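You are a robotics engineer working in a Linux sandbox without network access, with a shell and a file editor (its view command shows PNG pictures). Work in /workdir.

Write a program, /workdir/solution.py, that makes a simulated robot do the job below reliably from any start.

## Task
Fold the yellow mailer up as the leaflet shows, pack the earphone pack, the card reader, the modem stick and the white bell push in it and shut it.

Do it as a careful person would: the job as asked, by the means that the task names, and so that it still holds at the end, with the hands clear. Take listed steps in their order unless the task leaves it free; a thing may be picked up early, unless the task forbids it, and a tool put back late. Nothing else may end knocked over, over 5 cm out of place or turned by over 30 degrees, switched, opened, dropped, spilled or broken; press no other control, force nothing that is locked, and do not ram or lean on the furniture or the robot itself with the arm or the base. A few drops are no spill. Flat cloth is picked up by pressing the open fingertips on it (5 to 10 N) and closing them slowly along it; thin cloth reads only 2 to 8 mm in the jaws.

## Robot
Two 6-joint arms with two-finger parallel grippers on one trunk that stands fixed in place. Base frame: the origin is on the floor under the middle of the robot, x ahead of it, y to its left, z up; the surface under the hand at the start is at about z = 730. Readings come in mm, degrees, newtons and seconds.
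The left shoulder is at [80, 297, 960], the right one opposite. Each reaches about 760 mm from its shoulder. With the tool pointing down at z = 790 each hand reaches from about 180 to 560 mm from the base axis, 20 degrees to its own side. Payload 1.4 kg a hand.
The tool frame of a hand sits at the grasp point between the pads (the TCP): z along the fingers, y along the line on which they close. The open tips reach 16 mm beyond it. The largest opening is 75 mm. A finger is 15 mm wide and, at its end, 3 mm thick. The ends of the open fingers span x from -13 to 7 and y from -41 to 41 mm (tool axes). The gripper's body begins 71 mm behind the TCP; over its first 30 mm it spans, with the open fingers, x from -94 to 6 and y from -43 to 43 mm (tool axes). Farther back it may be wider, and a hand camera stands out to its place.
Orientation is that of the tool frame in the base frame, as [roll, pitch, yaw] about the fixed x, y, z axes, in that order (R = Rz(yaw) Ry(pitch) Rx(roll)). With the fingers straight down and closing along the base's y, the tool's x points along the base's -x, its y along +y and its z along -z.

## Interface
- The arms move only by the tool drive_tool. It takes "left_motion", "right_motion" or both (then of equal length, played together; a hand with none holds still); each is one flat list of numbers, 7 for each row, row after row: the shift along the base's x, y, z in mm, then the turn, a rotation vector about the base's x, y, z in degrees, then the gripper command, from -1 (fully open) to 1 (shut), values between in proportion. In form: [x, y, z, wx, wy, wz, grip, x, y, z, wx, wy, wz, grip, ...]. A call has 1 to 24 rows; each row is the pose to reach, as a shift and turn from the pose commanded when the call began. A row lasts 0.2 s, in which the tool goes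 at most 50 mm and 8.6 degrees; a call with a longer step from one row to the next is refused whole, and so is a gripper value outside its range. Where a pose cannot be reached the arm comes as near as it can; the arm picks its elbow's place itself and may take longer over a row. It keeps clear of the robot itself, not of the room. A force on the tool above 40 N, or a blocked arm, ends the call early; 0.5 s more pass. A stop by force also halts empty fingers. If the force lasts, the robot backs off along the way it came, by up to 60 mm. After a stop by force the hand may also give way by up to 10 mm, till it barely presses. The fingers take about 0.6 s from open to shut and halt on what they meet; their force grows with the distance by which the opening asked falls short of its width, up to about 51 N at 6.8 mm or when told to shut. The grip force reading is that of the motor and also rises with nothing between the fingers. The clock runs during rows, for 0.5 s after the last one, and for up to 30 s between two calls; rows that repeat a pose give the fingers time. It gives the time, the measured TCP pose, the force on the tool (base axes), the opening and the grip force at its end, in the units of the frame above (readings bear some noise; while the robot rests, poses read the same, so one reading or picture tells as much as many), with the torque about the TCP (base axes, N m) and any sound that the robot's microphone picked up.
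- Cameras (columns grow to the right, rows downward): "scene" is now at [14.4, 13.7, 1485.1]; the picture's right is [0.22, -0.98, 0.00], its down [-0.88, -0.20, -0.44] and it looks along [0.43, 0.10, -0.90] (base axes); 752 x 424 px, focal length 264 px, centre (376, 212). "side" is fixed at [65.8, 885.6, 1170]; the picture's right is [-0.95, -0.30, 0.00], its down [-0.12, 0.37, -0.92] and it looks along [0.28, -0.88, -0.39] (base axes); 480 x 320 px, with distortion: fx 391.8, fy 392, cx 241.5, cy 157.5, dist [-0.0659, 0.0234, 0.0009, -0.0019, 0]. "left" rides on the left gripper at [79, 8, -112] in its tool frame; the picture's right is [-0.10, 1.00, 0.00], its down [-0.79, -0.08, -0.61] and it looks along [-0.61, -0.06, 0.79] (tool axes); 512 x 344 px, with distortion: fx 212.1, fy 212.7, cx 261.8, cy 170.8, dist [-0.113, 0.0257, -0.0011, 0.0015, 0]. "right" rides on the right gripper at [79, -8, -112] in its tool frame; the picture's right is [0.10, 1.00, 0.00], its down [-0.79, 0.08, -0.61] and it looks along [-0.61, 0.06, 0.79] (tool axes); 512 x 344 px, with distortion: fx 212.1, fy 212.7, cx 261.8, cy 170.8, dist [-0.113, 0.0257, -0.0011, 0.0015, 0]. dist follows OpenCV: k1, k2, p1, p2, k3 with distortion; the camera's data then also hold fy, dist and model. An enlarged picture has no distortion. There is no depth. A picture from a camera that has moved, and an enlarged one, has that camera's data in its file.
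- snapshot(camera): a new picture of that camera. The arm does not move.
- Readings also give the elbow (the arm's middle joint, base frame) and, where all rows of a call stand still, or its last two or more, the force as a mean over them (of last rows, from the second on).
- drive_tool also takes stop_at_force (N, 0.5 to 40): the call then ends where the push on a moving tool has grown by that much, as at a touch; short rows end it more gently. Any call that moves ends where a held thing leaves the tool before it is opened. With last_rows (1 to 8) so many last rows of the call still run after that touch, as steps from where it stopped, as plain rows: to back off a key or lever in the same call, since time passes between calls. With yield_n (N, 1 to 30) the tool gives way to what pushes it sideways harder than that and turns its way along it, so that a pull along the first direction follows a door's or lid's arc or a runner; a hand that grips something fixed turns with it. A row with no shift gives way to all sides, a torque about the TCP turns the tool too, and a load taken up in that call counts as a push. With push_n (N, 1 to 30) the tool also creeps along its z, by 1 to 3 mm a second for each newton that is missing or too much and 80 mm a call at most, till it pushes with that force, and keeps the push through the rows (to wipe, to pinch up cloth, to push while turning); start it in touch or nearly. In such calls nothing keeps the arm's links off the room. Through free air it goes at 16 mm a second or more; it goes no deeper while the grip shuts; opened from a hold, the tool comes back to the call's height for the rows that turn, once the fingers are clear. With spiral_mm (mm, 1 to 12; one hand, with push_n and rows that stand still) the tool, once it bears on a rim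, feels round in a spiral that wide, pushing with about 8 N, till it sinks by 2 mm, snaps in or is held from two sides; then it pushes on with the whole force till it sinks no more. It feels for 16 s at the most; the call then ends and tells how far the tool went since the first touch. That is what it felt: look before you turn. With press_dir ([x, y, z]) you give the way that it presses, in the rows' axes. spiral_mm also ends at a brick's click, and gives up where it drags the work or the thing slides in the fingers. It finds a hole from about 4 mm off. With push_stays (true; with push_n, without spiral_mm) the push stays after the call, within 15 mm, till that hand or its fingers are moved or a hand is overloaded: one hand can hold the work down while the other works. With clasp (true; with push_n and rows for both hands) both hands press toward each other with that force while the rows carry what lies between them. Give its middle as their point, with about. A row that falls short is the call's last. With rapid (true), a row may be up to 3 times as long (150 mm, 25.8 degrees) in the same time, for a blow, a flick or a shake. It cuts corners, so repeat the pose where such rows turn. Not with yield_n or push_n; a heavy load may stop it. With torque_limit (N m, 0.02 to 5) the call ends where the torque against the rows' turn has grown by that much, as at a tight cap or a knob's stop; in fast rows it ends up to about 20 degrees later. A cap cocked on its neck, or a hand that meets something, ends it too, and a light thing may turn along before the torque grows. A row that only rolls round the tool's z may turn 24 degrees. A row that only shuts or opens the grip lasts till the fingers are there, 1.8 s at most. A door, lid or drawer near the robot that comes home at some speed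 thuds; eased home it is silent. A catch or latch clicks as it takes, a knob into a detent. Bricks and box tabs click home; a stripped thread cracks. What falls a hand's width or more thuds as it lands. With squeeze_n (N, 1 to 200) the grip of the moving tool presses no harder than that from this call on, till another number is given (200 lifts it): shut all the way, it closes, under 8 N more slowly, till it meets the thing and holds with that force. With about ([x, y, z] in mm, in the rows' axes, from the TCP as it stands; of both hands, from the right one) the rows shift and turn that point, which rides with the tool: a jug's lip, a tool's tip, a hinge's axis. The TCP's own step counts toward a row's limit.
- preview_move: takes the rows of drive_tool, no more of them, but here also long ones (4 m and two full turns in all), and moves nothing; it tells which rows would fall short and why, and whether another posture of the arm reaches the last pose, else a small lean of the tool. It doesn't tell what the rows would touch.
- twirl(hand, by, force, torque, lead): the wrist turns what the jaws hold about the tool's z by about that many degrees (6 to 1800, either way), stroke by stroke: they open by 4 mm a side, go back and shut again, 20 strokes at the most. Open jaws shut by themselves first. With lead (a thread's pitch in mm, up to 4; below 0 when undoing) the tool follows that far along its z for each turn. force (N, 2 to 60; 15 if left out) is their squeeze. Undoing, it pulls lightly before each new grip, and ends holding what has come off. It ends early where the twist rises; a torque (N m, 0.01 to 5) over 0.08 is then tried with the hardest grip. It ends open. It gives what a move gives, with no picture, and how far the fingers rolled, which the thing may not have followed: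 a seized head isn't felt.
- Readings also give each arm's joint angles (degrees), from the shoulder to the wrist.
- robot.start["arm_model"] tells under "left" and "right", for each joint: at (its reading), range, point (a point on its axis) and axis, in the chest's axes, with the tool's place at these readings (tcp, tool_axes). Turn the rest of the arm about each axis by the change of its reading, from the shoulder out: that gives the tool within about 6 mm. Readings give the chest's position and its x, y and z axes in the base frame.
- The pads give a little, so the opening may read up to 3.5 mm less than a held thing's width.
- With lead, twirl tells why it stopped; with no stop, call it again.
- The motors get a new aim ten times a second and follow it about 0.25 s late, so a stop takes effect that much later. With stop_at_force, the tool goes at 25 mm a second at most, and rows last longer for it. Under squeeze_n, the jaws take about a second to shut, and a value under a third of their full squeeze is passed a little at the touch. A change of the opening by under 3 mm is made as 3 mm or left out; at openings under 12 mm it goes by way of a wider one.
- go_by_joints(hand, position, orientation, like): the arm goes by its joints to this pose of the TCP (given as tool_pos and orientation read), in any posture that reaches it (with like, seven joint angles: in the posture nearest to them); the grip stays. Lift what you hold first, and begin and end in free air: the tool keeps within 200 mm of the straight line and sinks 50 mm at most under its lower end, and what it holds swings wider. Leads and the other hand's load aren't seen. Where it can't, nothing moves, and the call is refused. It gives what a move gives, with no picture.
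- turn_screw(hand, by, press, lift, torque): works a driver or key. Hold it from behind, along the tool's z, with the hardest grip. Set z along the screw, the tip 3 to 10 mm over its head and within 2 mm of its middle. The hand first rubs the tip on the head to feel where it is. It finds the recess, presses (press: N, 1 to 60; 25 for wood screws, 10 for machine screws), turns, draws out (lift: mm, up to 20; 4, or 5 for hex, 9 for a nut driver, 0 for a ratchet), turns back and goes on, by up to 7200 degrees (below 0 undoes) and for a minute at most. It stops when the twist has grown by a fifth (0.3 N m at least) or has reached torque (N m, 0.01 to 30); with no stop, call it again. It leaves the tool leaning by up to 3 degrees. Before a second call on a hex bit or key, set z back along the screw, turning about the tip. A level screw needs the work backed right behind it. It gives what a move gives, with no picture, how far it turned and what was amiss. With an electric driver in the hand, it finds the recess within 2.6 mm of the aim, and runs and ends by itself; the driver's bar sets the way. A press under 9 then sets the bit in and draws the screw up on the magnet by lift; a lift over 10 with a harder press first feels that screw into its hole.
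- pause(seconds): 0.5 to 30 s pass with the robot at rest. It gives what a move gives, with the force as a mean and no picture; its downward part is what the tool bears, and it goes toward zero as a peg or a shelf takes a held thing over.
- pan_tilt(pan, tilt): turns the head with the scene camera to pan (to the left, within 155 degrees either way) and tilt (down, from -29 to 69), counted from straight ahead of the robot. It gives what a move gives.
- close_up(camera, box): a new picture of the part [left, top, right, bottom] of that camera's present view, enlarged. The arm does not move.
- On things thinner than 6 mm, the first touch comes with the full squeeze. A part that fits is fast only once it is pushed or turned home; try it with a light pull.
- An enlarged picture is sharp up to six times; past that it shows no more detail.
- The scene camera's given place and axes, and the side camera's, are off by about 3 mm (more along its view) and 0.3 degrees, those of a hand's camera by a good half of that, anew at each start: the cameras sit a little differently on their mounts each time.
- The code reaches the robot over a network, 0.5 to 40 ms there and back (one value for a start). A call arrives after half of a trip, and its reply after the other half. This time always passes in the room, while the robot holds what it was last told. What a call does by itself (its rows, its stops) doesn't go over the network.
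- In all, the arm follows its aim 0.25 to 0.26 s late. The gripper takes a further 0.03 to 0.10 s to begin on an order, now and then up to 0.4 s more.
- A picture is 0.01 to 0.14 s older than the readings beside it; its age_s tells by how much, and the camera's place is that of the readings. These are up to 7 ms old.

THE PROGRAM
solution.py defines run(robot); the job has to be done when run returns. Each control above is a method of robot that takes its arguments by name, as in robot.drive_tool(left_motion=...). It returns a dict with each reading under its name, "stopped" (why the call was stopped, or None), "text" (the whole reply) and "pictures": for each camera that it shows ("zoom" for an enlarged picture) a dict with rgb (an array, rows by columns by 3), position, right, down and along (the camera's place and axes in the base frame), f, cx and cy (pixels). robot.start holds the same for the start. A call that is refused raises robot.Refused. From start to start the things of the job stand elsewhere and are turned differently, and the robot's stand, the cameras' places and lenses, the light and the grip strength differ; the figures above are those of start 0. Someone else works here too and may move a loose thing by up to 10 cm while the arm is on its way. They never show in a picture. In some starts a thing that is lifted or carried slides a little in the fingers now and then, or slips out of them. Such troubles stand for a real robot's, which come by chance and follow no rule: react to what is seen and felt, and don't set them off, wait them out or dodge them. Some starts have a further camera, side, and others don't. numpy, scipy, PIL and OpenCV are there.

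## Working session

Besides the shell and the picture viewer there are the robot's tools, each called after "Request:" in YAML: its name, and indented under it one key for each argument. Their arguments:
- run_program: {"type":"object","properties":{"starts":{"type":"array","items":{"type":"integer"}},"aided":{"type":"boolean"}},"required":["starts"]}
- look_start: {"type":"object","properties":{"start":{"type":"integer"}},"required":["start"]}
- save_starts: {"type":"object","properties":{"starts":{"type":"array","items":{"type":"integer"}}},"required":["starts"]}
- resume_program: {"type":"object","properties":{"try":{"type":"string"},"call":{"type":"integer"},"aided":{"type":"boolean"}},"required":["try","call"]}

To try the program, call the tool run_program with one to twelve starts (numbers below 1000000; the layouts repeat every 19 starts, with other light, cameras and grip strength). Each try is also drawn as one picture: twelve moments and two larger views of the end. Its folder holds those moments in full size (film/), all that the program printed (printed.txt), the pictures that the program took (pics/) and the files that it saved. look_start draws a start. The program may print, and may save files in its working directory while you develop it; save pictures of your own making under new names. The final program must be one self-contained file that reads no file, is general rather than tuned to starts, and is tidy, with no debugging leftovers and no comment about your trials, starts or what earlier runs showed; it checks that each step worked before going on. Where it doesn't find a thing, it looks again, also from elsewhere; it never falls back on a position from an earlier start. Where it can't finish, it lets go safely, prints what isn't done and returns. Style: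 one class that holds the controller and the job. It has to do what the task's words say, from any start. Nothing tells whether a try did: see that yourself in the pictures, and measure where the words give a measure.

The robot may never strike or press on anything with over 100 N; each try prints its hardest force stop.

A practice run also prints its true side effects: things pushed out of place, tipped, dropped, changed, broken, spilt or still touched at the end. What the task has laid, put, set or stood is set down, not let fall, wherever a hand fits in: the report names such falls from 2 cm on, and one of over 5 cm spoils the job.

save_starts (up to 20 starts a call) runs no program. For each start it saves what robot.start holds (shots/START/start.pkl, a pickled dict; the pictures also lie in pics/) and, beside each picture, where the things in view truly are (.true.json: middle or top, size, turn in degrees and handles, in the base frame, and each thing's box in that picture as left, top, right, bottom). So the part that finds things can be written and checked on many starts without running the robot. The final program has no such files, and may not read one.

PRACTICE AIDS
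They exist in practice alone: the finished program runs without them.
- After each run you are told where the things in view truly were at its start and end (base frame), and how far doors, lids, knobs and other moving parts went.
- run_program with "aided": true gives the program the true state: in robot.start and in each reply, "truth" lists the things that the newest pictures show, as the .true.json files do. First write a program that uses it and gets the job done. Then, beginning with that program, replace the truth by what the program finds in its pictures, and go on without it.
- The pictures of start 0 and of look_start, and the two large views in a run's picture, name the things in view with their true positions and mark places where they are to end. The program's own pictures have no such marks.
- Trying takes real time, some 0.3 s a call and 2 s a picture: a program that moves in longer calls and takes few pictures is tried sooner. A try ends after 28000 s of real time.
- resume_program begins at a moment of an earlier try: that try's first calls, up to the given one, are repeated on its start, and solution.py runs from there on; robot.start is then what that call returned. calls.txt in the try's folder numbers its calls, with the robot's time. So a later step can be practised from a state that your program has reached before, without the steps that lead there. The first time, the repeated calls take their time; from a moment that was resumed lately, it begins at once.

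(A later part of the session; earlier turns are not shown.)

```bash
cd /workdir && ls && cat src/0_head.py && cat src/1_motion.py
```

```text
cal1.py
cal2.py
clr.py
cmdat.py
d1.py
d2.py
d3.py
dev
kin_check.py
lib.py
mk.sh
mont.py
o.sh
ortho.py
pics
plate.py
pv.py
room.py
runs
shots
solution.py
src
start0
stiff.py
summ.py
t1.py
t2.py
trk.py
util.py
v
"""Fold the yellow mailer, pack the four things in it and shut it.

Lengths are in mm, angles in degrees, forces in N. The mailer's own frame has its origin on the table
under the middle of the base, x toward the lid and y to the left. Moves are written for the left hand
and mirrored for the right one.
"""
from collections import namedtuple

import cv2
import numpy as np
from scipy.spatial.transform import Rotation

LEFT, RIGHT = 'left', 'right'
HANDS = (LEFT, RIGHT)
SIDE = {LEFT: 1, RIGHT: -1}
OTHER = {LEFT: RIGHT, RIGHT: LEFT}
TABLE = 730.0
CARD = 3.0
FULL = 75.0
WORK_POSE = np.array([356.0, 0, 0])
DOWN = np.diag([-1.0, 1.0, -1.0])

JOINT_LOW = np.array([-148, -88, 18, -88, 2, -118.0])
JOINT_HIGH = np.array([173, 118, 175, 88, 178, 118.0])
JOINT_HOME = np.array([0, 0, 90, 90, 90, 0.0])
JOINT_POINTS = np.array([[60, 0, 919.1], [80, 0, 960], [80, 0, 1224], [325, 0, 1284], [364.5, 0, 1210], [325, 0, 1174.7]])
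STIFFNESS = np.array([80, 75, 80, 20, 20, 20.0])
STICTION = np.array([0.24, 0.74, 0.57, 0.48, 0.44, 0.48])
ARM_PRIOR = np.array([3] * 6 + [6, 6, 3] + [2.5] * 3 + [0.5, 0.5, 0.7])

# A fingertip's place: point, the tool's rotation, opening, the tip's shift along the jaws, push.
Aim = namedtuple('Aim', 'point rotation opening shift force')
Panel = namedtuple('Panel', 'parent hinge axis outline')
# A fold: a point on the crease, and the way that the flap points at 0 and at 90 degrees.
Fold = namedtuple('Fold', 'point outward up')
X, Y, Z = np.eye(3)


def rot(vector):
    return cv2.Rodrigues(np.radians(np.array(vector, float)))[0]


def rx(angle):
    return rot([angle, 0, 0])


def ry(angle):
    return rot([0, angle, 0])


def rz(angle):
    return rot([0, 0, angle])


def rotvec(matrix):
    return np.degrees(Rotation.from_matrix(matrix).as_rotvec())


def sin(angle):
    return np.sin(np.radians(angle))


def cos(angle):
    return np.cos(np.radians(angle))


def between(a, b, part):
    """The aim that lies this part of the way from one aim to another."""
    turn = rot(part * rotvec(b.rotation @ a.rotation.T)) @ a.rotation
    return Aim(*[u + part * (v - u) for u, v in zip(a, b)])._replace(rotation=turn)


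def chain(hand, joints):
    """The tool's place and rotation, and a point on each joint's axis and that axis."""
    side = SIDE[hand]
    homes = JOINT_POINTS + [0, 300 * side, 0]
    directions = np.array([[0, 0, -side], [0, 1, 0], [0, 1, 0], [0, 1, 0], [side, 0, 0], [0, 0, side]], float)
    turn, shift, points, axes = np.eye(3), np.zeros(3), [], []
    for home, direction, angle in zip(homes, directions, joints - JOINT_HOME):
        points.append(turn @ home + shift)
        axes.append(turn @ direction)
        step = rot(direction * angle)
        shift = shift + turn @ (home - step @ home)
        turn = turn @ step
    return turn @ [281, 300 * side, 1043.7] + shift, turn @ DOWN, np.array(points), np.array(axes)


def inverse(hand, place, rotation, joints):
    """Joint angles near the given ones that bring the tool to this pose."""
    for _ in range(40):
        at, turn, points, axes = chain(hand, joints)
        miss = np.r_[place - at, 200 * np.radians(rotvec(rotation @ turn.T))]
        if np.abs(miss).max() < 0.05:
            break
        jacobian = np.vstack([np.cross(axes, at - points).T, 200 * axes.T])
        step = np.degrees(np.linalg.solve(jacobian.T @ jacobian + 25 * np.eye(6), jacobian.T @ miss))
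        joints = joints + step * min(1, 20 / np.abs(step).max())
    return joints


def arm_errors(hand, joints):
    """How joint offsets, a shifted base, a shifted tool and a tilted base displace and turn the tool."""
    at, turn, points, axes = chain(hand, joints)
    shift = np.hstack([np.radians(np.cross(axes, at - points).T), np.eye(3), turn,
                       np.radians(np.cross(np.eye(3), at - points[0]).T)])
    return np.vstack([shift, np.hstack([axes.T, np.zeros((3, 6)), np.eye(3)])])


def mailer_panels():
    """The flat blank as a tree of hinged panels."""
    def mirrored(outline):
        return [(x, -y) for x, y in reversed(outline)]

    def both(outline):
        return outline + mirrored(outline)

    panels = {
        'base': Panel(None, (0, 0), (1, 0), both([(-61.5, 98.2), (61.5, 98.2)])),
        'front': Panel('base', (-61.5, 0), (0, 1), both(
            [(-113.5, 2), (-115, 5.6), (-118.6, 9.2), (-124.3, 11), (-124.3, 95.3), (-61.5, 95.3)])),
        'back': Panel('base', (61.5, 0), (0, -1), both([(61.5, 95.3), (124.5, 95.3)])),
        'lid': Panel('back', (124.5, 0), (0, -1), both([(124.5, 87.7), (243.5, 87.7)])),
        'flap': Panel('lid', (243.5, 0), (0, -1), both(
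            [(243.5, 82.3), (279, 82.3), (287.5, 80.5), (294.5, 76), (299, 69), (300.8, 60.5)])),
    }
    for hand, side in SIDE.items():
        for name, parent, y, outline in (
                ('front ear', 'front', 95.3,
                 [(-122.3, 95.3), (-120.3, 127), (-106.5, 152.3), (-69, 152.3), (-64.3, 148), (-64.3, 95.3)]),
                ('back ear', 'back', 95.3,
                 [(64.5, 95.3), (64.5, 148), (69, 152.3), (106.5, 152.3), (120.5, 127), (122.3, 95.3)]),
                ('wing', 'lid', 87.7, [(127, 87.7), (128.7, 96), (132.8, 105), (140, 114), (152, 125), (165, 133.5),
                                       (178, 140.7), (218.8, 140.7), (237.4, 87.7)]),
                ('outer', 'base', 98.2,
                 [(-61.5, 98.2), (-63.2, 104), (-63.2, 161.5), (63.2, 161.5), (63.2, 104), (61.5, 98.2)]),
                ('top', hand + ' outer', 161.5, [(-58.8, 161.5), (-58.6, 168.3), (58.6, 168.3), (58.8, 161.5)]),
                ('inner', hand + ' top', 168.3, [(-58.6, 168.3), (-55.7, 229), (55.7, 229), (58.6, 168.3)])):
            panels[f'{hand} {name}'] = Panel(parent, (0, y * side), (side, 0), outline if side > 0 else mirrored(outline))
    return {name: panel._replace(outline=np.array(panel.outline, float)) for name, panel in panels.items()}


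PANELS = mailer_panels()


def panel_frames(pose, angles):
    """For each panel the rotation and shift that take the flat blank's points to the base frame."""
    frames = {'base': (rz(pose[2]), np.array([pose[0], pose[1], TABLE + CARD / 2]))}
    for name, panel in PANELS.items():
        if panel.parent:
            turn, shift = frames[panel.parent]
            fold, hinge = rot(np.r_[panel.axis, 0] * angles.get(name, 0)), np.r_[panel.hinge, 0]
            frames[name] = turn @ fold, shift + turn @ (hinge - fold @ hinge)
    return frames


def on_flap(fold, angle, radius, gap=0.0):
    """A point on a turned flap's outer face or a gap off it, and the ways along the flap and into the fold."""
    along = cos(angle) * fold.outward + sin(angle) * fold.up
    inward = cos(angle) * fold.up - sin(angle) * fold.outward
    return fold.point + radius * along - (CARD / 2 + gap) * inward, along, inward


def inside(outline, points):
    a, b, x, y = outline, np.roll(outline, -1, 0), points[..., :1], points[..., 1:2]
    with np.errstate(all='ignore'):
        crossing = a[:, 0] + (y - a[:, 1]) * (b[:, 0] - a[:, 0]) / (b[:, 1] - a[:, 1])
        return (((a[:, 1] > y) != (b[:, 1] > y)) & (x < crossing)).sum(-1) % 2 == 1


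def rim(outline, step):
    """Points along an outline, each with its outward direction."""
    after = np.roll(outline, -1, 0)
    sense = np.sign(np.sum(outline[:, 0] * after[:, 1] - outline[:, 1] * after[:, 0]))
    rows = []
    for a, b in zip(outline, after):
        length = np.linalg.norm(b - a)
        count, (x, y) = int(round(length / step)), sense * (b - a) / length
        rows += [np.r_[a + (b - a) * (i + 0.5) / count, y, -x] for i in range(count)]
    return np.array(rows)


def blank_rim(step):
    """The same for the outer edge of the whole flat blank, without the tabs."""
    rows = np.vstack([rim(panel.outline, step) for panel in PANELS.values()])
    for reach in (1.5, 5.5):
        rows = rows[~np.any([inside(p.outline, rows[:, :2] + reach * rows[:, 2:]) for p in PANELS.values()], 0)]
    return rows[~((np.abs(rows[:, 1]) > 228) & (np.abs(np.abs(rows[:, 0]) - 32) < 14))]


def project(picture, points):
    offset = points - picture['position']
    depth = offset @ picture['along']
    depth = np.where(depth > 5, depth, np.nan)
    x, y = offset @ picture['right'] / depth, offset @ picture['down'] / depth
    if picture.get('dist') is not None:
        k1, k2, p1, p2, k3 = picture['dist']
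        r = x * x + y * y
        gain = 1 + k1 * r + k2 * r * r + k3 * r ** 3
        x, y = x * gain + 2 * p1 * x * y + p2 * (r + 2 * x * x), y * gain + p1 * (r + 2 * y * y) + 2 * p2 * x * y
    return np.stack([picture['cx'] + picture['f'] * x, picture['cy'] + picture.get('fy', picture['f']) * y], -1) - 0.5


def displaced(picture, change, about):
    """The picture with its camera shifted by change[:3] and turned by change[3:] about a point."""
    turn = rot(change[3:])
    axes = {key: turn @ picture[key] for key in ('right', 'down', 'along')}
    return {**picture, **axes, 'position': about + change[:3] + turn @ (picture['position'] - about)}


def sample(image, pixels):
    pixels = np.nan_to_num(pixels, nan=-9).astype(np.float32)
    return cv2.remap(image, pixels[..., 0], pixels[..., 1], cv2.INTER_LINEAR,
                     borderMode=cv2.BORDER_CONSTANT, borderValue=(np.nan,) * 4)


class Unfinished(Exception):
    """A step that did not work even when tried again."""


class MailerJob:
    def __init__(self, robot):
        self.robot = robot
        self.now = robot.start
        self.pose = np.zeros(3)
        self.angles = {}
        self.scene = None
        self.scene_error = np.zeros(6)
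        self.arm = {hand: np.zeros(len(ARM_PRIOR)) for hand in HANDS}
        self.aims, self.ordered, self.joints, self.slack = {}, {}, {}, {}
        self.adrift = set()
        for hand in HANDS:
            self.take_reading(hand)

    # ------------------------------------------------------------------ moving the arms

    def call(self, control, **arguments):
        reply = getattr(self.robot, control)(**arguments)
        if 'left_tool_pos' in reply:
            self.now = reply
        return reply

    def read_joints(self, hand):
        return np.delete(self.now[hand + '_joint angles'], 2)

    def read_tool(self, hand):
        turn = Rotation.from_euler('xyz', self.now[hand + '_orientation'], degrees=True).as_matrix()
        return np.array(self.now[hand + '_tool_pos'], float), turn

    def true_tool(self, hand):
        place, turn = self.read_tool(hand)
        error = arm_errors(hand, self.read_joints(hand)) @ self.arm[hand]
        return place + error[:3], rot(error[3:]) @ turn

    def take_reading(self, hand):
        """Go on from where the hand is, as the robot does after a stop."""
        place, turn = self.true_tool(hand)
        opening = self.aims[hand].opening if hand in self.aims else FULL
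        self.aims[hand] = Aim(place + turn @ [-1, 0, 16], turn, opening, 0, np.zeros(3))
        self.ordered[hand] = self.read_tool(hand)
        self.joints[hand] = self.read_joints(hand)
        self.slack[hand] = np.zeros(6)

    def aim(self, hand, point, angles, opening=0, finger=0, force=(0, 0, 0), pose=None, tilt=np.eye(3)):
        """A fingertip's place in the mailer's frame, or in the frame of another pose on the table.

        angles: the yaw, the tilt of the jaws' line and the tilt about that line. At yaw 0 the jaws close
        along y and finger 1 is the outer one; at yaw -90 they close along x and finger 1 is the far one.
        """
        pose = self.pose if pose is None else pose
        mirror = np.diag([1, SIDE[hand], 1])
        frame = rz(pose[2]) @ mirror
        turn = frame @ tilt @ rz(angles[0]) @ rx(-angles[1]) @ ry(-angles[2]) @ DOWN @ mirror
        return Aim(frame @ point + [pose[0], pose[1], TABLE], turn, opening, SIDE[hand] * finger * opening / 2, frame @ force)

    def tip(self, hand, finger=0):
        """Where that fingertip is now, in the same terms."""
        place, turn = self.true_tool(hand)
        point = place + turn @ [-1, SIDE[hand] * finger * self.now[hand + '_opening'] / 2, 16]
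        return rz(-self.pose[2]) @ (point - [self.pose[0], self.pose[1], TABLE]) * [1, SIDE[hand], 1]

    def order(self, hand, aim):
        """The pose to command so that the soft, sticking arm really comes to the aim and pushes as asked."""
        tip = np.array([-1, aim.shift, 16])
        error = arm_errors(hand, self.joints[hand]) @ self.arm[hand]
        joints = inverse(hand, aim.point - aim.rotation @ tip - error[:3], rot(-error[3:]) @ aim.rotation, self.joints[hand])
        at, turn, points, axes = chain(hand, joints)
        joints = joints + np.degrees(np.cross(axes, at + turn @ tip - points) @ aim.force / 1000 / STIFFNESS)
        self.slack[hand] = np.clip(self.slack[hand] + (joints - self.joints[hand]) / 0.2, -1, 1)
        self.joints[hand] = joints = np.clip(joints, JOINT_LOW + 2, JOINT_HIGH - 2)
        return chain(hand, joints + self.slack[hand] * STICTION)[:2]

    def move(self, paths, speed=1.0, wait=0, **options):
        """Take each hand through its aims, the hands in step with each other. False if the robot stopped."""
        paths = {hand: [path] if isinstance(path, Aim) else path for hand, path in paths.items()}
        rows = {hand: [] for hand in paths}
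        for index in range(max(len(path) for path in paths.values())):
            legs = {hand: (self.aims[hand], path[min(index, len(path) - 1)]) for hand, path in paths.items()}
            count = int(np.ceil(max(max(np.linalg.norm(b.point - a.point) / 30, np.linalg.norm(b.force - a.force) / 8,
                                        np.linalg.norm(rotvec(b.rotation @ a.rotation.T)) / 6, 0.01)
                                    for a, b in legs.values()) / speed))
            for hand, (a, b) in legs.items():
                for part in np.linspace(0, 1, count + 1)[1:]:
                    aim = between(a, b, part)
                    rows[hand].append((*self.order(hand, aim), aim.opening))
                self.aims[hand] = b
        return self.drive({hand: path + path[-1:] * wait for hand, path in rows.items()}, **options)

    def drive(self, rows, **options):
        for first in range(0, len(next(iter(rows.values()))), 24):
            motions = {}
            for hand, path in rows.items():
                (place, turn), part = self.ordered[hand], path[first:first + 24]
                motions[hand + '_motion'] = [float(value) for at, to, opening in part
                                             for value in (*(at - place), *rotvec(to @ turn.T), 1 - 2 * opening / FULL)]
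                self.ordered[hand] = part[-1][:2]
            reply = self.call('drive_tool', **motions, rapid=True, **options)
            if reply['stopped'] or any('out of reach' in key for key in reply):
                for hand in HANDS if reply['stopped'] else rows:
                    self.take_reading(hand)
                    self.adrift.add(hand)
                return False
        return True

    def parked(self, hand):
        return self.aim(hand, (300, 400, 170), (0, 0, 10), FULL, pose=np.zeros(3))

    def rest_exactly(self, hand):
        """Park by an absolute move, which also settles what the robot takes as its commanded pose."""
        aim = self.parked(hand)
        place, turn = self.order(hand, aim)
        self.call('go_by_joints', hand=hand, position=place.tolist(),
                  orientation=Rotation.from_matrix(turn).as_euler('xyz', degrees=True).tolist())
        self.aims[hand], self.ordered[hand] = aim, (place, turn)
        self.adrift.discard(hand)
```

```bash
cd /workdir && cat src/2_vision.py && cat src/3_job.py
```

```text
    # ------------------------------------------------------------------ seeing

    @staticmethod
    def with_colours(picture):
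        picture = {key: np.array(value) if isinstance(value, list) else value for key, value in picture.items()}
        smooth = cv2.GaussianBlur(picture['rgb'].astype(np.float32), (0, 0), 0.7)
        yellow = (smooth[..., 0] + smooth[..., 1]) / 2 - smooth[..., 2]
        return {**picture, 'smooth': smooth, 'yellow': yellow, 'chroma': yellow / (smooth.mean(2) + 12), 'value': smooth.max(2)}

    def snapshot(self, camera):
        return self.with_colours(self.call('snapshot', camera=camera)['pictures'][camera])

    def enlarged(self, points):
        """A close picture from the head of the part of the table that holds these points."""
        pixels = project(self.scene, points)
        size = np.array(self.scene['rgb'].shape[1::-1])
        half = size * min(0.5, np.max(np.ptp(pixels, axis=0) / 2 / size))
        middle = np.clip((pixels.min(0) + pixels.max(0)) / 2, half, size - half)
        box = np.r_[middle - half, middle + half].round().astype(int).tolist()
        picture = self.with_colours(self.call('close_up', camera='scene', box=box)['pictures']['zoom'])
        return displaced(picture, self.scene_error, picture['position'])

    @staticmethod
    def from_above(picture, layer, xs, ys, height):
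        grid = np.stack([*np.meshgrid(xs, ys, indexing='ij'), np.full((len(xs), len(ys)), TABLE + height)], -1)
        return sample(picture[layer], project(picture, grid))

    def find_blank(self, picture):
        """The flat blank's rough pose, by matching its shape with what is yellow."""
        cell, half = 5.0, 66
        xs, ys = np.arange(-250, 1000, cell), np.arange(-700, 700, cell)
        chroma, value = (np.nan_to_num(self.from_above(picture, layer, xs, ys, CARD)) for layer in ('chroma', 'value'))
        seen = np.where((chroma > 0.42) & (value > 90), 1, np.where(value > 70, -1, -0.2)).astype(np.float32)
        found = []
        for yaw in range(-90, 91, 3):
            shape = np.zeros((2 * half + 1,) * 2, np.uint8)
            for panel in PANELS.values():
                corners = panel.outline @ rz(yaw)[:2, :2].T / cell + half
                cv2.fillPoly(shape, [(corners[:, ::-1] * 16).astype(np.int32)], 1, shift=4)
            template = 2 * shape.astype(np.float32) - cv2.dilate(shape, np.ones((9, 9), np.uint8))
            _, score, _, (column, row) = cv2.minMaxLoc(cv2.matchTemplate(seen, template, cv2.TM_CCORR))
            found.append((score / shape.sum(), xs[row + half], ys[column + half], yaw))
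        score, *pose = max(found)
        return np.array(pose) if score > 0.5 else None

    @staticmethod
    def yellow_edges(picture, pixels, normals, reach):
        """How far along each normal the yellow ends, and whether it does."""
        steps = np.arange(-reach - 3, reach + 3.01, 0.5)
        lines = pixels[:, None] + steps[None, :, None] * normals[:, None]
        yellow, chroma, value = (sample(picture[layer], lines) for layer in ('yellow', 'chroma', 'value'))
        slope, steps = np.nan_to_num(yellow[:, 5:-7] - yellow[:, 7:-5]), steps[6:-6]
        border = (chroma[:, :-12] > 0.42) & (chroma[:, 12:] < 0.25) & (value[:, 12:] > 0.35 * value[:, :-12])
        score = np.where(border, slope, 0) * np.exp(-0.5 * (steps / (reach + 1)) ** 2)
        best, rows = score.argmax(1), np.arange(len(pixels))
        found = (score[rows, best] > 8) & (best > 0) & (best < len(steps) - 1)
        best = np.clip(best, 1, len(steps) - 2)
        before, peak, after = (slope[rows, best + k] for k in (-1, 0, 1))
        fine = np.clip((before - after) / 2 / np.minimum(before - 2 * peak + after, -1e-6), -1, 1)
        return steps[best] + fine / 2, found

    def fit_flat(self, picture, model, spread, reaches):
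        """Fit the flat blank's edge. model(x) gives the camera and the pose; returns x, its information, the points met."""
        edge = blank_rim(5)
        points, outward = np.c_[edge[:, :2], np.full(len(edge), CARD)], np.c_[edge[:, 2:], np.zeros(len(edge))]

        def pixels(x, shift=0):
            camera, pose = model(x)
            return project(camera, (points + shift) @ rz(pose[2]).T + [pose[0], pose[1], TABLE])

        x, prior = np.zeros(len(spread)), np.diag(np.array(spread, float) ** -2)
        for reach in reaches:
            at = pixels(x)
            normals = (pixels(x, np.cross([0, 0, 1], outward)) - at)[:, ::-1] * [1, -1]
            normals *= (np.sign(np.sum((pixels(x, outward) - at) * normals, 1)) / np.linalg.norm(normals, axis=1))[:, None]
            gaps, found = self.yellow_edges(picture, at, normals, reach)
            jacobian = np.stack([np.sum((pixels(x + 0.05 * e) - at) * normals, 1) / 0.05 for e in np.eye(len(x))], 1)[found]
            gaps, step = gaps[found], np.zeros(len(x))
            for _ in range(6):
                weights = 1 / (1 + ((gaps - jacobian @ step) / (0.2 * reach + 0.2)) ** 2) / (0.25 * reach + 0.5) ** 2
                information = jacobian.T @ (jacobian * weights[:, None]) + prior
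                step = np.linalg.solve(information, jacobian.T @ (weights * gaps) - prior @ x)
            x = x + step
        return x, information, int(np.sum(np.abs(gaps - jacobian @ step) < 1))

    def survey(self):
        """Find the flat blank and make it the mark that the head camera is trued by."""
        for pan, tilt in ((0, 62), (15, 55), (-15, 55)):
            self.call('pan_tilt', pan=pan, tilt=tilt)
            self.scene, self.scene_error = self.snapshot('scene'), np.zeros(6)
            rough = self.find_blank(self.scene)
            if rough is None:
                continue
            edge = blank_rim(20)
            picture = self.enlarged(np.c_[edge[:, :2] + 30 * edge[:, 2:], np.zeros(len(edge))] @ rz(rough[2]).T
                                    + [rough[0], rough[1], TABLE])
            x, _, met = self.fit_flat(picture, lambda x: (displaced(picture, x[3:], picture['position']), rough + x[:3]),
                                      [30, 30, 10, 3, 3, 4, 0.4, 0.4, 0.4], (16, 10, 6, 4, 2, 2))
            if met > 120:
                self.pose, self.scene_error = rough + x[:3], x[3:]
                return
        raise Unfinished('the mailer was not found')

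    def calibrate(self):
        """Learn from the hand cameras' views of the flat blank where the hands really are."""
        views = [((330, 50, 60), (-90, 0, 35)), ((400, 90, 60), (0, 10, 30)), ((440, 70, 90), (-70, 10, 20)),
                 ((350, 60, 70), (-30, -10, 0)), ((300, 230, 70), (-50, 0, 10)), ((380, 200, 70), (-15, 45, 30)),
                 ((470, 220, 80), (-100, -10, 25)), ((290, 210, 90), (-5, 12, 0))]
        seen = {hand: [] for hand in HANDS}
        middle = np.array([0, self.pose[1] / 2, 0])
        for index in range(len(views)):
            self.move({hand: self.aim(hand, *views[(index + 4 * (hand == RIGHT)) % len(views)], FULL, pose=middle)
                       for hand in HANDS}, speed=2, wait=1)
            for hand in HANDS:
                picture, joints, place = self.snapshot(hand), self.read_joints(hand), self.read_tool(hand)[0]
                errors = arm_errors(hand, joints)
                guess = errors @ self.arm[hand]
                x, information, met = self.fit_flat(picture, lambda x: (displaced(picture, guess + x, place), self.pose),
                                                    [15] * 3 + [5] * 3, (30, 20, 12, 8, 5, 3, 2, 2))
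                self.note('view', hand, index, guess + x, x, met)
                if met > 50:
                    noise = 0.3 * np.linalg.inv(information) + np.diag([1.0] * 3 + [0.25] * 3) ** 2
                    seen[hand].append((errors, guess + x, np.linalg.inv(noise)))
                    self.arm[hand] = self.fit_arm(seen[hand])
        for hand in HANDS:
            if len(seen[hand]) < 4:
                raise Unfinished(f'the {hand} hand camera does not show the mailer')

    @staticmethod
    def fit_arm(views):
        weights = np.ones(len(views))
        for _ in range(5):
            normal = sum(k * a.T @ w @ a for k, (a, y, w) in zip(weights, views)) + np.diag(ARM_PRIOR ** -2.0)
            fit = np.linalg.solve(normal, sum(k * a.T @ w @ y for k, (a, y, w) in zip(weights, views)))
            weights = [1 / (1 + (y - a @ fit) @ w @ (y - a @ fit) / 30) for a, y, w in views]
        return fit

    # ------------------------------------------------------------------ holding and sliding

    def raised(self, aim, height):
        return aim._replace(point=aim.point + [0, 0, height], force=np.zeros(3))

    def backed_off(self, aim, distance):
        return aim._replace(point=aim.point - distance * aim.rotation[:, 2], force=np.zeros(3))

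    def standing_on(self, aim):
        """The aim raised so that the lowest corner of the fingertips, not their middle, comes to its height."""
        return self.raised(aim, 6.5 * abs(aim.rotation[2, 0]) + (aim.opening / 2 + 3) * abs(aim.rotation[2, 1]))

    def press(self, aims, push):
        """Come down gently on the card and press it onto the table."""
        self.move({hand: [self.backed_off(aim, 110), self.backed_off(aim, 30), self.raised(aim, 10)]
                   for hand, aim in aims.items()}, speed=2)
        self.move({hand: self.raised(aim, -2) for hand, aim in aims.items()}, speed=0.2)
        return self.move({hand: aim._replace(force=-push * Z) for hand, aim in aims.items()}, speed=0.6)

    def hold(self, hand, x, y, angles, opening, push=18):
        return self.press({hand: self.standing_on(self.aim(hand, (x, y, CARD), angles, opening))}, push)

    def let_go(self, *hands):
        aims = {hand: self.aims[hand] for hand in hands}
        self.move({hand: [aim._replace(force=aim.force * part) for part in (0.5, 0.2)]
                   + [self.raised(aim, 6), self.backed_off(aim, 30), self.backed_off(aim, 110)] for hand, aim in aims.items()})

    def park(self, *hands):
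        self.move({hand: self.parked(hand) for hand in hands}, speed=2)
        for hand in self.adrift.intersection(hands):
            self.rest_exactly(hand)

    def slide(self, pose, rows=(-92, -35, 0, 35, 92)):
        """Drag the mailer over the table to a pose, under a fingertip of each hand."""
        start, push = self.pose, 6

        def spot(hand, part, ahead):
            x, y, yaw = start + part * (pose - start)
            return rz(yaw) @ [ahead, 124 * SIDE[hand], CARD] + [x, y, 0]

        def aims(part):
            return {hand: self.standing_on(self.aim(hand, spot(hand, part, ahead) * [1, SIDE[hand], 1], (-90, 0, 25),
                                                    pose=np.zeros(3))) for hand in HANDS}

        ahead = min(rows, key=lambda x: max(abs(spot(hand, part, x)[0] - 380) for hand in HANDS for part in (0, 1)))
        length = np.linalg.norm((pose - start) * [1, 1, np.radians(124)])
        stages = [aims(part) for part in np.linspace(0, 1.15 + 4 / length, 5)]
        self.press(stages[0], push)
        paths = {hand: [] for hand in HANDS}
        for before, after in zip(stages, stages[1:]):
            for hand in HANDS:
                way = after[hand].point - before[hand].point
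                force = push * (0.9 * way / max(np.linalg.norm(way), 1) - Z)
                paths[hand] += [before[hand]._replace(force=force), after[hand]._replace(force=force)]
        self.move(paths, speed=0.5)
        self.let_go(*HANDS)
        self.pose = np.array(pose, float)

    # ------------------------------------------------------------------ folding

    def pry(self, hand, fold, radius, yaw, finger, pushes=(11, 13, 15, 11), top=40, follow=0.7, out=10):
        """Lift a flap off the table by the grip of a pad on its edge, until its crease keeps it a little raised."""
        def aim(angle, out=0, push=0, lift=0):
            point, _, inward = on_flap(fold, angle, radius)
            axis = np.cross(fold.outward, fold.up)
            normal = rot(axis * angle) @ rz(yaw) @ (finger * Y)
            return self.aim(hand, point + out * normal, (yaw, finger * 4, 0), 65, finger, lift * inward - push * normal,
                            tilt=rot(axis * angle * follow))

        def both(aims):
            return {hand: aims, OTHER[hand]: [holder._replace(force=holder.force - 0.7 * aim.force * [1, 1, 0]) for aim in aims]}

        def caught():
            return np.linalg.norm(self.tip(hand, finger) - fold.point) > radius - 16

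        holder = self.aims[OTHER[hand]]
        self.move({hand: self.raised(aim(0, out), 100)}, speed=2)
        for push in pushes:
            self.move({hand: self.raised(aim(0, out), 12)}, speed=2)
            self.move(both([aim(0, out), aim(0, out, 0, -3), aim(0, 0, 6, -4), aim(0, 0, push, -8)]), speed=0.35, wait=1)
            self.st(hand, 'pushed %d' % push, finger)
            self.move(both([aim(0, 0, push, -2), aim(1, 0, push, 0), aim(5, 0, push, 1), aim(12, 0, push, 1.5)]), speed=0.17)
            self.st(hand, 'lift', finger)
            if caught():
                self.move(both([aim(angle, 0, push, 1.5) for angle in np.linspace(20, top, 3)]), speed=0.22)
                self.st(hand, 'up', finger)
            if caught():
                self.move(both([aim(top - 8, 0, 0.8 * push), aim(top - 18, 0, 0.5 * push), aim(top - 24, 0, 1),
                                aim(top - 26, out + 4)]), speed=0.5)
                self.st(hand, 'off', finger)
                return True
            self.move(both([self.raised(aim(13, out), 20)]))
        return False

    def arc(self, hand, fold, keys, opening=0, finger=0, push=0.0):
        """Aims that take a fingertip round a crease. keys: (fold angle, radius, hand angles)."""
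        path = []
        for (low, near, first), (high, far, last) in zip(keys, keys[1:]):
            for part in np.linspace(0, 1, int(np.ceil(abs(high - low) / 15)) + 1)[bool(path):]:
                angle = low + part * (high - low)
                point, _, inward = on_flap(fold, angle, near + part * (far - near))
                force = push * (angle - keys[0][0]) / (keys[-1][0] - keys[0][0]) * inward
                path.append(between(*[self.aim(hand, point, turn, opening, finger, force) for turn in (first, last)], part))
        return path

    def crease(self, hand, path, back, tag='', seconds=6):
        """Fold a flap right over, keep it there until the crease has set, and let it come back gently."""
        self.move({hand: [self.backed_off(path[0], 110), self.backed_off(path[0], 40)]}, speed=2)
        self.move({hand: path}, speed=0.8)
        self.st(hand, 'over ' + tag)
        self.call('pause', seconds=seconds)
        self.st(hand, 'held')
        self.move({hand: [aim._replace(force=np.zeros(3)) for aim in path[:-back - 2:-1]]}, speed=0.8)
        self.move({hand: self.backed_off(self.aims[hand], 100)}, speed=1.5)
        self.st(hand, 'left')

    def wall_fold(self, end, y):
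        return Fold(np.array([61.5 * end, y, CARD / 2]), end * X, Z)

    def ear_fold(self, end, wall, height):
        point, _, inward = on_flap(self.wall_fold(end, 95.3), wall, height, -CARD / 2)
        return Fold(point, Y, inward)

    def start_walls(self, hand):
        """Swing the base up by its front edge to start the back crease, then set it down with the front wall upright."""
        lean, back = 20, Fold(np.array([61.5, 80, CARD / 2]), -X, Z)

        def hook(angle, tilt, depth, push, out=0):
            point, along, inward = on_flap(back, angle, 185.8 + out)
            aim = self.aim(hand, point, (-90, -tilt, lean), 45, -1, push * (inward / 2 - along))
            return self.backed_off(aim, -depth)._replace(force=aim.force)

        def pinch(base, wall, opening=0, push=0, pose=None):
            hinge = on_flap(back, base, 123, -CARD / 2)[0] - 16 * Y
            return self.aim(hand, on_flap(Fold(hinge, -X, Z), wall, 34, -CARD / 2)[0], (-90, wall - 90, lean), opening,
                            force=(0, 0, -push), pose=pose)

        self.hold(OTHER[hand], 110, 25, (-90, 12, 35), 0, 19)
        self.st(OTHER[hand], 'hold')
        if not self.pry(hand, back, 185.8, -90, -1):
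            raise Unfinished('the front edge did not come up')
        self.move({hand: [hook(12, 16, 16, 0, 15), hook(6, 16, 16, 0, 15), hook(6, 16, 16, 0), hook(7, 16, 16, 3)]}, speed=0.7)
        self.st(hand, 'hook', -1)
        self.move({hand: [hook(angle, 16 - angle / 8, 16 + angle / 7, 3 * min(1, (90 - angle) / 30))
                          for angle in (15, 27, 40, 55, 70, 85)]})
        self.st(hand, 'swung', -1)
        self.move({hand: pinch(85, 85, 20)})
        self.move({hand: pinch(85, 85)}, wait=3)
        self.let_go(OTHER[hand])
        self.park(OTHER[hand])
        self.st(hand, 'alone')
        self.move({hand: [pinch(base, 90, 0, 2) for base in (70, 55, 40, 25, 12, 0)]})
        self.st(hand, 'down')
        start, self.pose = self.pose, WORK_POSE.copy()
        self.move({hand: [pinch(0, 90, pose=start + part * (self.pose - start)) for part in (0.25, 0.5, 0.75, 1)]}, speed=0.8)
        self.st(hand, 'carried')
        self.move({hand: [pinch(0, wall, 0, 4) for wall in (100, 116)]}, wait=5)
        self.st(hand, 'tilted')
        self.move({hand: [pinch(0, wall, 0, 2) for wall in (90, 64)]})
        self.move({hand: pinch(0, 64, 30)}, wait=2)
        self.move({hand: self.backed_off(self.aims[hand], 70)})
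        self.park(hand)
```

```bash
cd /workdir && cat dev/h.py && cat dev/x6.py && cat mk.sh && cat o.sh
```

```text
# ======================= dev harness =======================
import pickle,builtins,time,traceback,base64
np.set_printoptions(precision=1,suppress=True,linewidth=200)
RESUME=None
class Dev(MailerJob):
    KEEP=('pose','angles','scene_error','arm','aims','ordered','joints','slack')
    MORE=('off','A','adrift')
    def __init__(s,robot):
        s.out=open('out.txt','w');s.n=0;s.log=[];s.marks={};s.T=robot.start.get('truth');s.t0=time.time()
        super().__init__(robot)
        if RESUME:
            d=pickle.loads(base64.b64decode(RESUME));s.n=d.pop('n');d['aims']={h:Aim(*a) for h,a in d['aims'].items()};s.__dict__.update(d)
            s.scene=s.with_colours({**d['scene'],'rgb':np.zeros((424,752,3),np.uint8)})
    def p(s,*a): builtins.print(s.n,*a,file=s.out,flush=True)
    def note(s,*a): s.log.append(dict(n=s.n,kind='note',a=a))
    def state(s):
        d={k:pickle.loads(pickle.dumps(getattr(s,k))) for k in s.KEEP+getattr(s,'MORE',()) if k!='aims' and hasattr(s,k)}
        d['aims']={h:tuple(a) for h,a in s.aims.items()};d['n']=s.n
        d['scene']=s.scene and {k:v for k,v in s.scene.items() if np.ndim(v)<2};return d
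    def mark(s,name): s.marks[name]=s.state();s.p('==',name,'t=%.0f'%s.now['clock'],s.tru())
    def call(s,control,**a):
        r=super().call(control,**a);s.n+=1
        if r.get('truth'):s.T=r['truth'];s.truth()
        s.log.append(dict(n=s.n,kind=control,camera=a.get('camera'),now={k:v for k,v in s.now.items() if k not in('pictures','text','truth','arm_model')},truth=r.get('truth'),pose=s.pose.copy(),angles=dict(s.angles),scene_error=s.scene_error.copy(),arm=dict(s.arm)))
        bad=[r[k] for k in r if 'out of reach' in k]
        if r.get('stopped') or bad:s.p('STOP',r['stopped'],str(bad)[:200])
        if r.get('sound'):s.p('SOUND',r['sound'])
        return r
    def truth(s):
        A=s.__dict__.setdefault('A',{});M=None;s.fresh=set()
        for t in s.T or []:
            if t['name']=='yellow mailer':M=t
            elif 'now' in t:k=t['name'][14:].replace('wall top','top').replace(' wall','').replace('lid wing','wing').replace('tuck ','');A[k]=t['now'];s.fresh.add(k)
        return M,A
    def tru(s):
        M,A=s.truth()
        o=f"M{[int(c) for c in M['centre']]},{M['yaw']+90:.0f},t{M.get('tilt',0):.0f} " if M else ''
        return o+' '.join(''.join(w[0] for w in k.split()[:-1])+k.split()[-1][:2]+'=%.0f'%v for k,v in sorted(A.items()) if abs(v)>.7 and k in s.fresh)
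    def st(s,h,tag='',f=0):
        s.p(tag,h[0],s.tip(h,f),'F',(rz(-s.pose[2])@s.now[h+'_contact_force']*[1,SIDE[h],1]).round().astype(int),'o%.0f'%s.now[h+'_opening'],s.tru())
    def cheat(s):
        s.over((60,0,50),330);M,A=s.truth()
        if not hasattr(s,'off'):s.off=s.pose-[*M['centre'][:2],M['yaw']+90]
        if M:s.pose=np.array([*M['centre'][:2],M['yaw']+90])+s.off
        s.angles.update(A);s.fresh=set(A);s.p('look',s.pose,' '.join('%s=%.0f'%kv for kv in sorted(A.items()) if abs(kv[1])>.7))
    def W(s,pt): return rz(s.pose[2])@np.array(pt,float)+[*s.pose[:2],TABLE]
    def over(s,pt=(30,0,50),w=260): return s.enlarged(s.W(pt)+np.array([[0,w,0],[0,-w,0]]))
    def sidecam(s,pt=(0,0,60),w=200):
        if not hasattr(s,'sc'):s.sc=s.snapshot('side')
        c=project(s.sc,s.W(pt));a=w*s.sc['f']/((s.W(pt)-s.sc['position'])@s.sc['along']);h=np.array([a,a*2/3]);c=np.clip(c,h,[480,320]-h)
        s.call('close_up',camera='side',box=np.r_[c-h,c+h].round().astype(int).tolist())
    def save(s): pickle.dump(dict(log=s.log,marks=s.marks),open('log.pkl','wb'))
def goto(s,pose):
    for k in range(3):
        if np.abs((pose-s.pose)*[1,.3,2]).max()<6:break
        s.slide(np.array(pose,float));s.park(*HANDS);s.cheat()
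def run(robot):
    s=Dev(robot)
    try: experiment(s)
    except Exception: s.p(traceback.format_exc()[-900:])
    s.p('end t=%.0f real=%.0f'%(s.now['clock'],time.time()-s.t0));s.save()
def tipcam(s,h,f,w=22):
    if not hasattr(s,'hc'):s.hc={}
    if h not in s.hc:s.hc[h]=(s.snapshot(h),s.read_tool(h))
    pic,(p,R)=s.hc[h];c=project(pic,p+R@[0,SIDE[h]*f*s.now[h+'_opening']/2,14])
    s.call('close_up',camera=h,box=np.r_[c-[w*1.5,w],c+[w*1.5,w]].round().astype(int).tolist())

def begin(s):
    s.park(*HANDS);[s.rest_exactly(h) for h in HANDS];s.survey();s.calibrate();s.park(*HANDS);s.cheat();s.mark('cal')
def place(s):
    side=1 if s.pose[2]<0 else -1;far=s.pose[0]+297*cos(s.pose[2])+72*abs(sin(s.pose[2]));roomy=far>660
    goto(s,np.array([360 if roomy else 329,20*side,-side*np.clip(abs(s.pose[2]),15 if roomy else 35,35)]));s.mark('slid')
    return (LEFT,RIGHT) if side>0 else (RIGHT,LEFT)
def experiment(s):
    begin(s);L,R=place(s)
    s.start_walls(L);s.cheat();s.mark('started')
    s.hold(R,20,60,(-90,0,35),0,18);s.st(R,'hold')
    s.crease(L,s.arc(L,s.wall_fold(-1,50),[(32,60,(-90,-12,20)),(60,50,(-90,-12,20)),(146,48,(-90,-5,20))],35,-1,6),5,'front')
    s.let_go(R);s.park(*HANDS);s.cheat();s.mark('front')
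    s.hold(R,0,195,(-90,0,35),75,20);s.st(R,'hold')
    s.crease(L,s.arc(L,s.wall_fold(1,104),[(24,184,(-90,2,45)),(40,160,(-90,4,45)),(90,150,(-90,4,40)),(146,150,(-90,5,40))],40,1,1.5),5,'back')
    s.park(L);s.cheat();s.mark('back')
#!/bin/bash
# mk.sh EXPERIMENT [RUN MARK]
cd /workdir; cat src/*.py dev/h.py dev/$1.py > solution.py
if [ -n "$2" ]; then python3 - $2 $3 <<'P'
import sys,glob,pickle,base64
d=glob.glob('/workdir/runs/'+sys.argv[1]+'*')[0];m=pickle.load(open(d+'/log.pkl','rb'))['marks'][sys.argv[2]]
open('/workdir/solution.py','a').write('RESUME=%r\n'%base64.b64encode(pickle.dumps(m)));print(d.split('/')[-1],m['n'])
P
fi
python3 -c "import solution"
#!/bin/bash
for d in $(ls -d /workdir/runs/* | tail -${1:-1}); do echo "# $(basename $d)"; cat $d/out.txt; done
```

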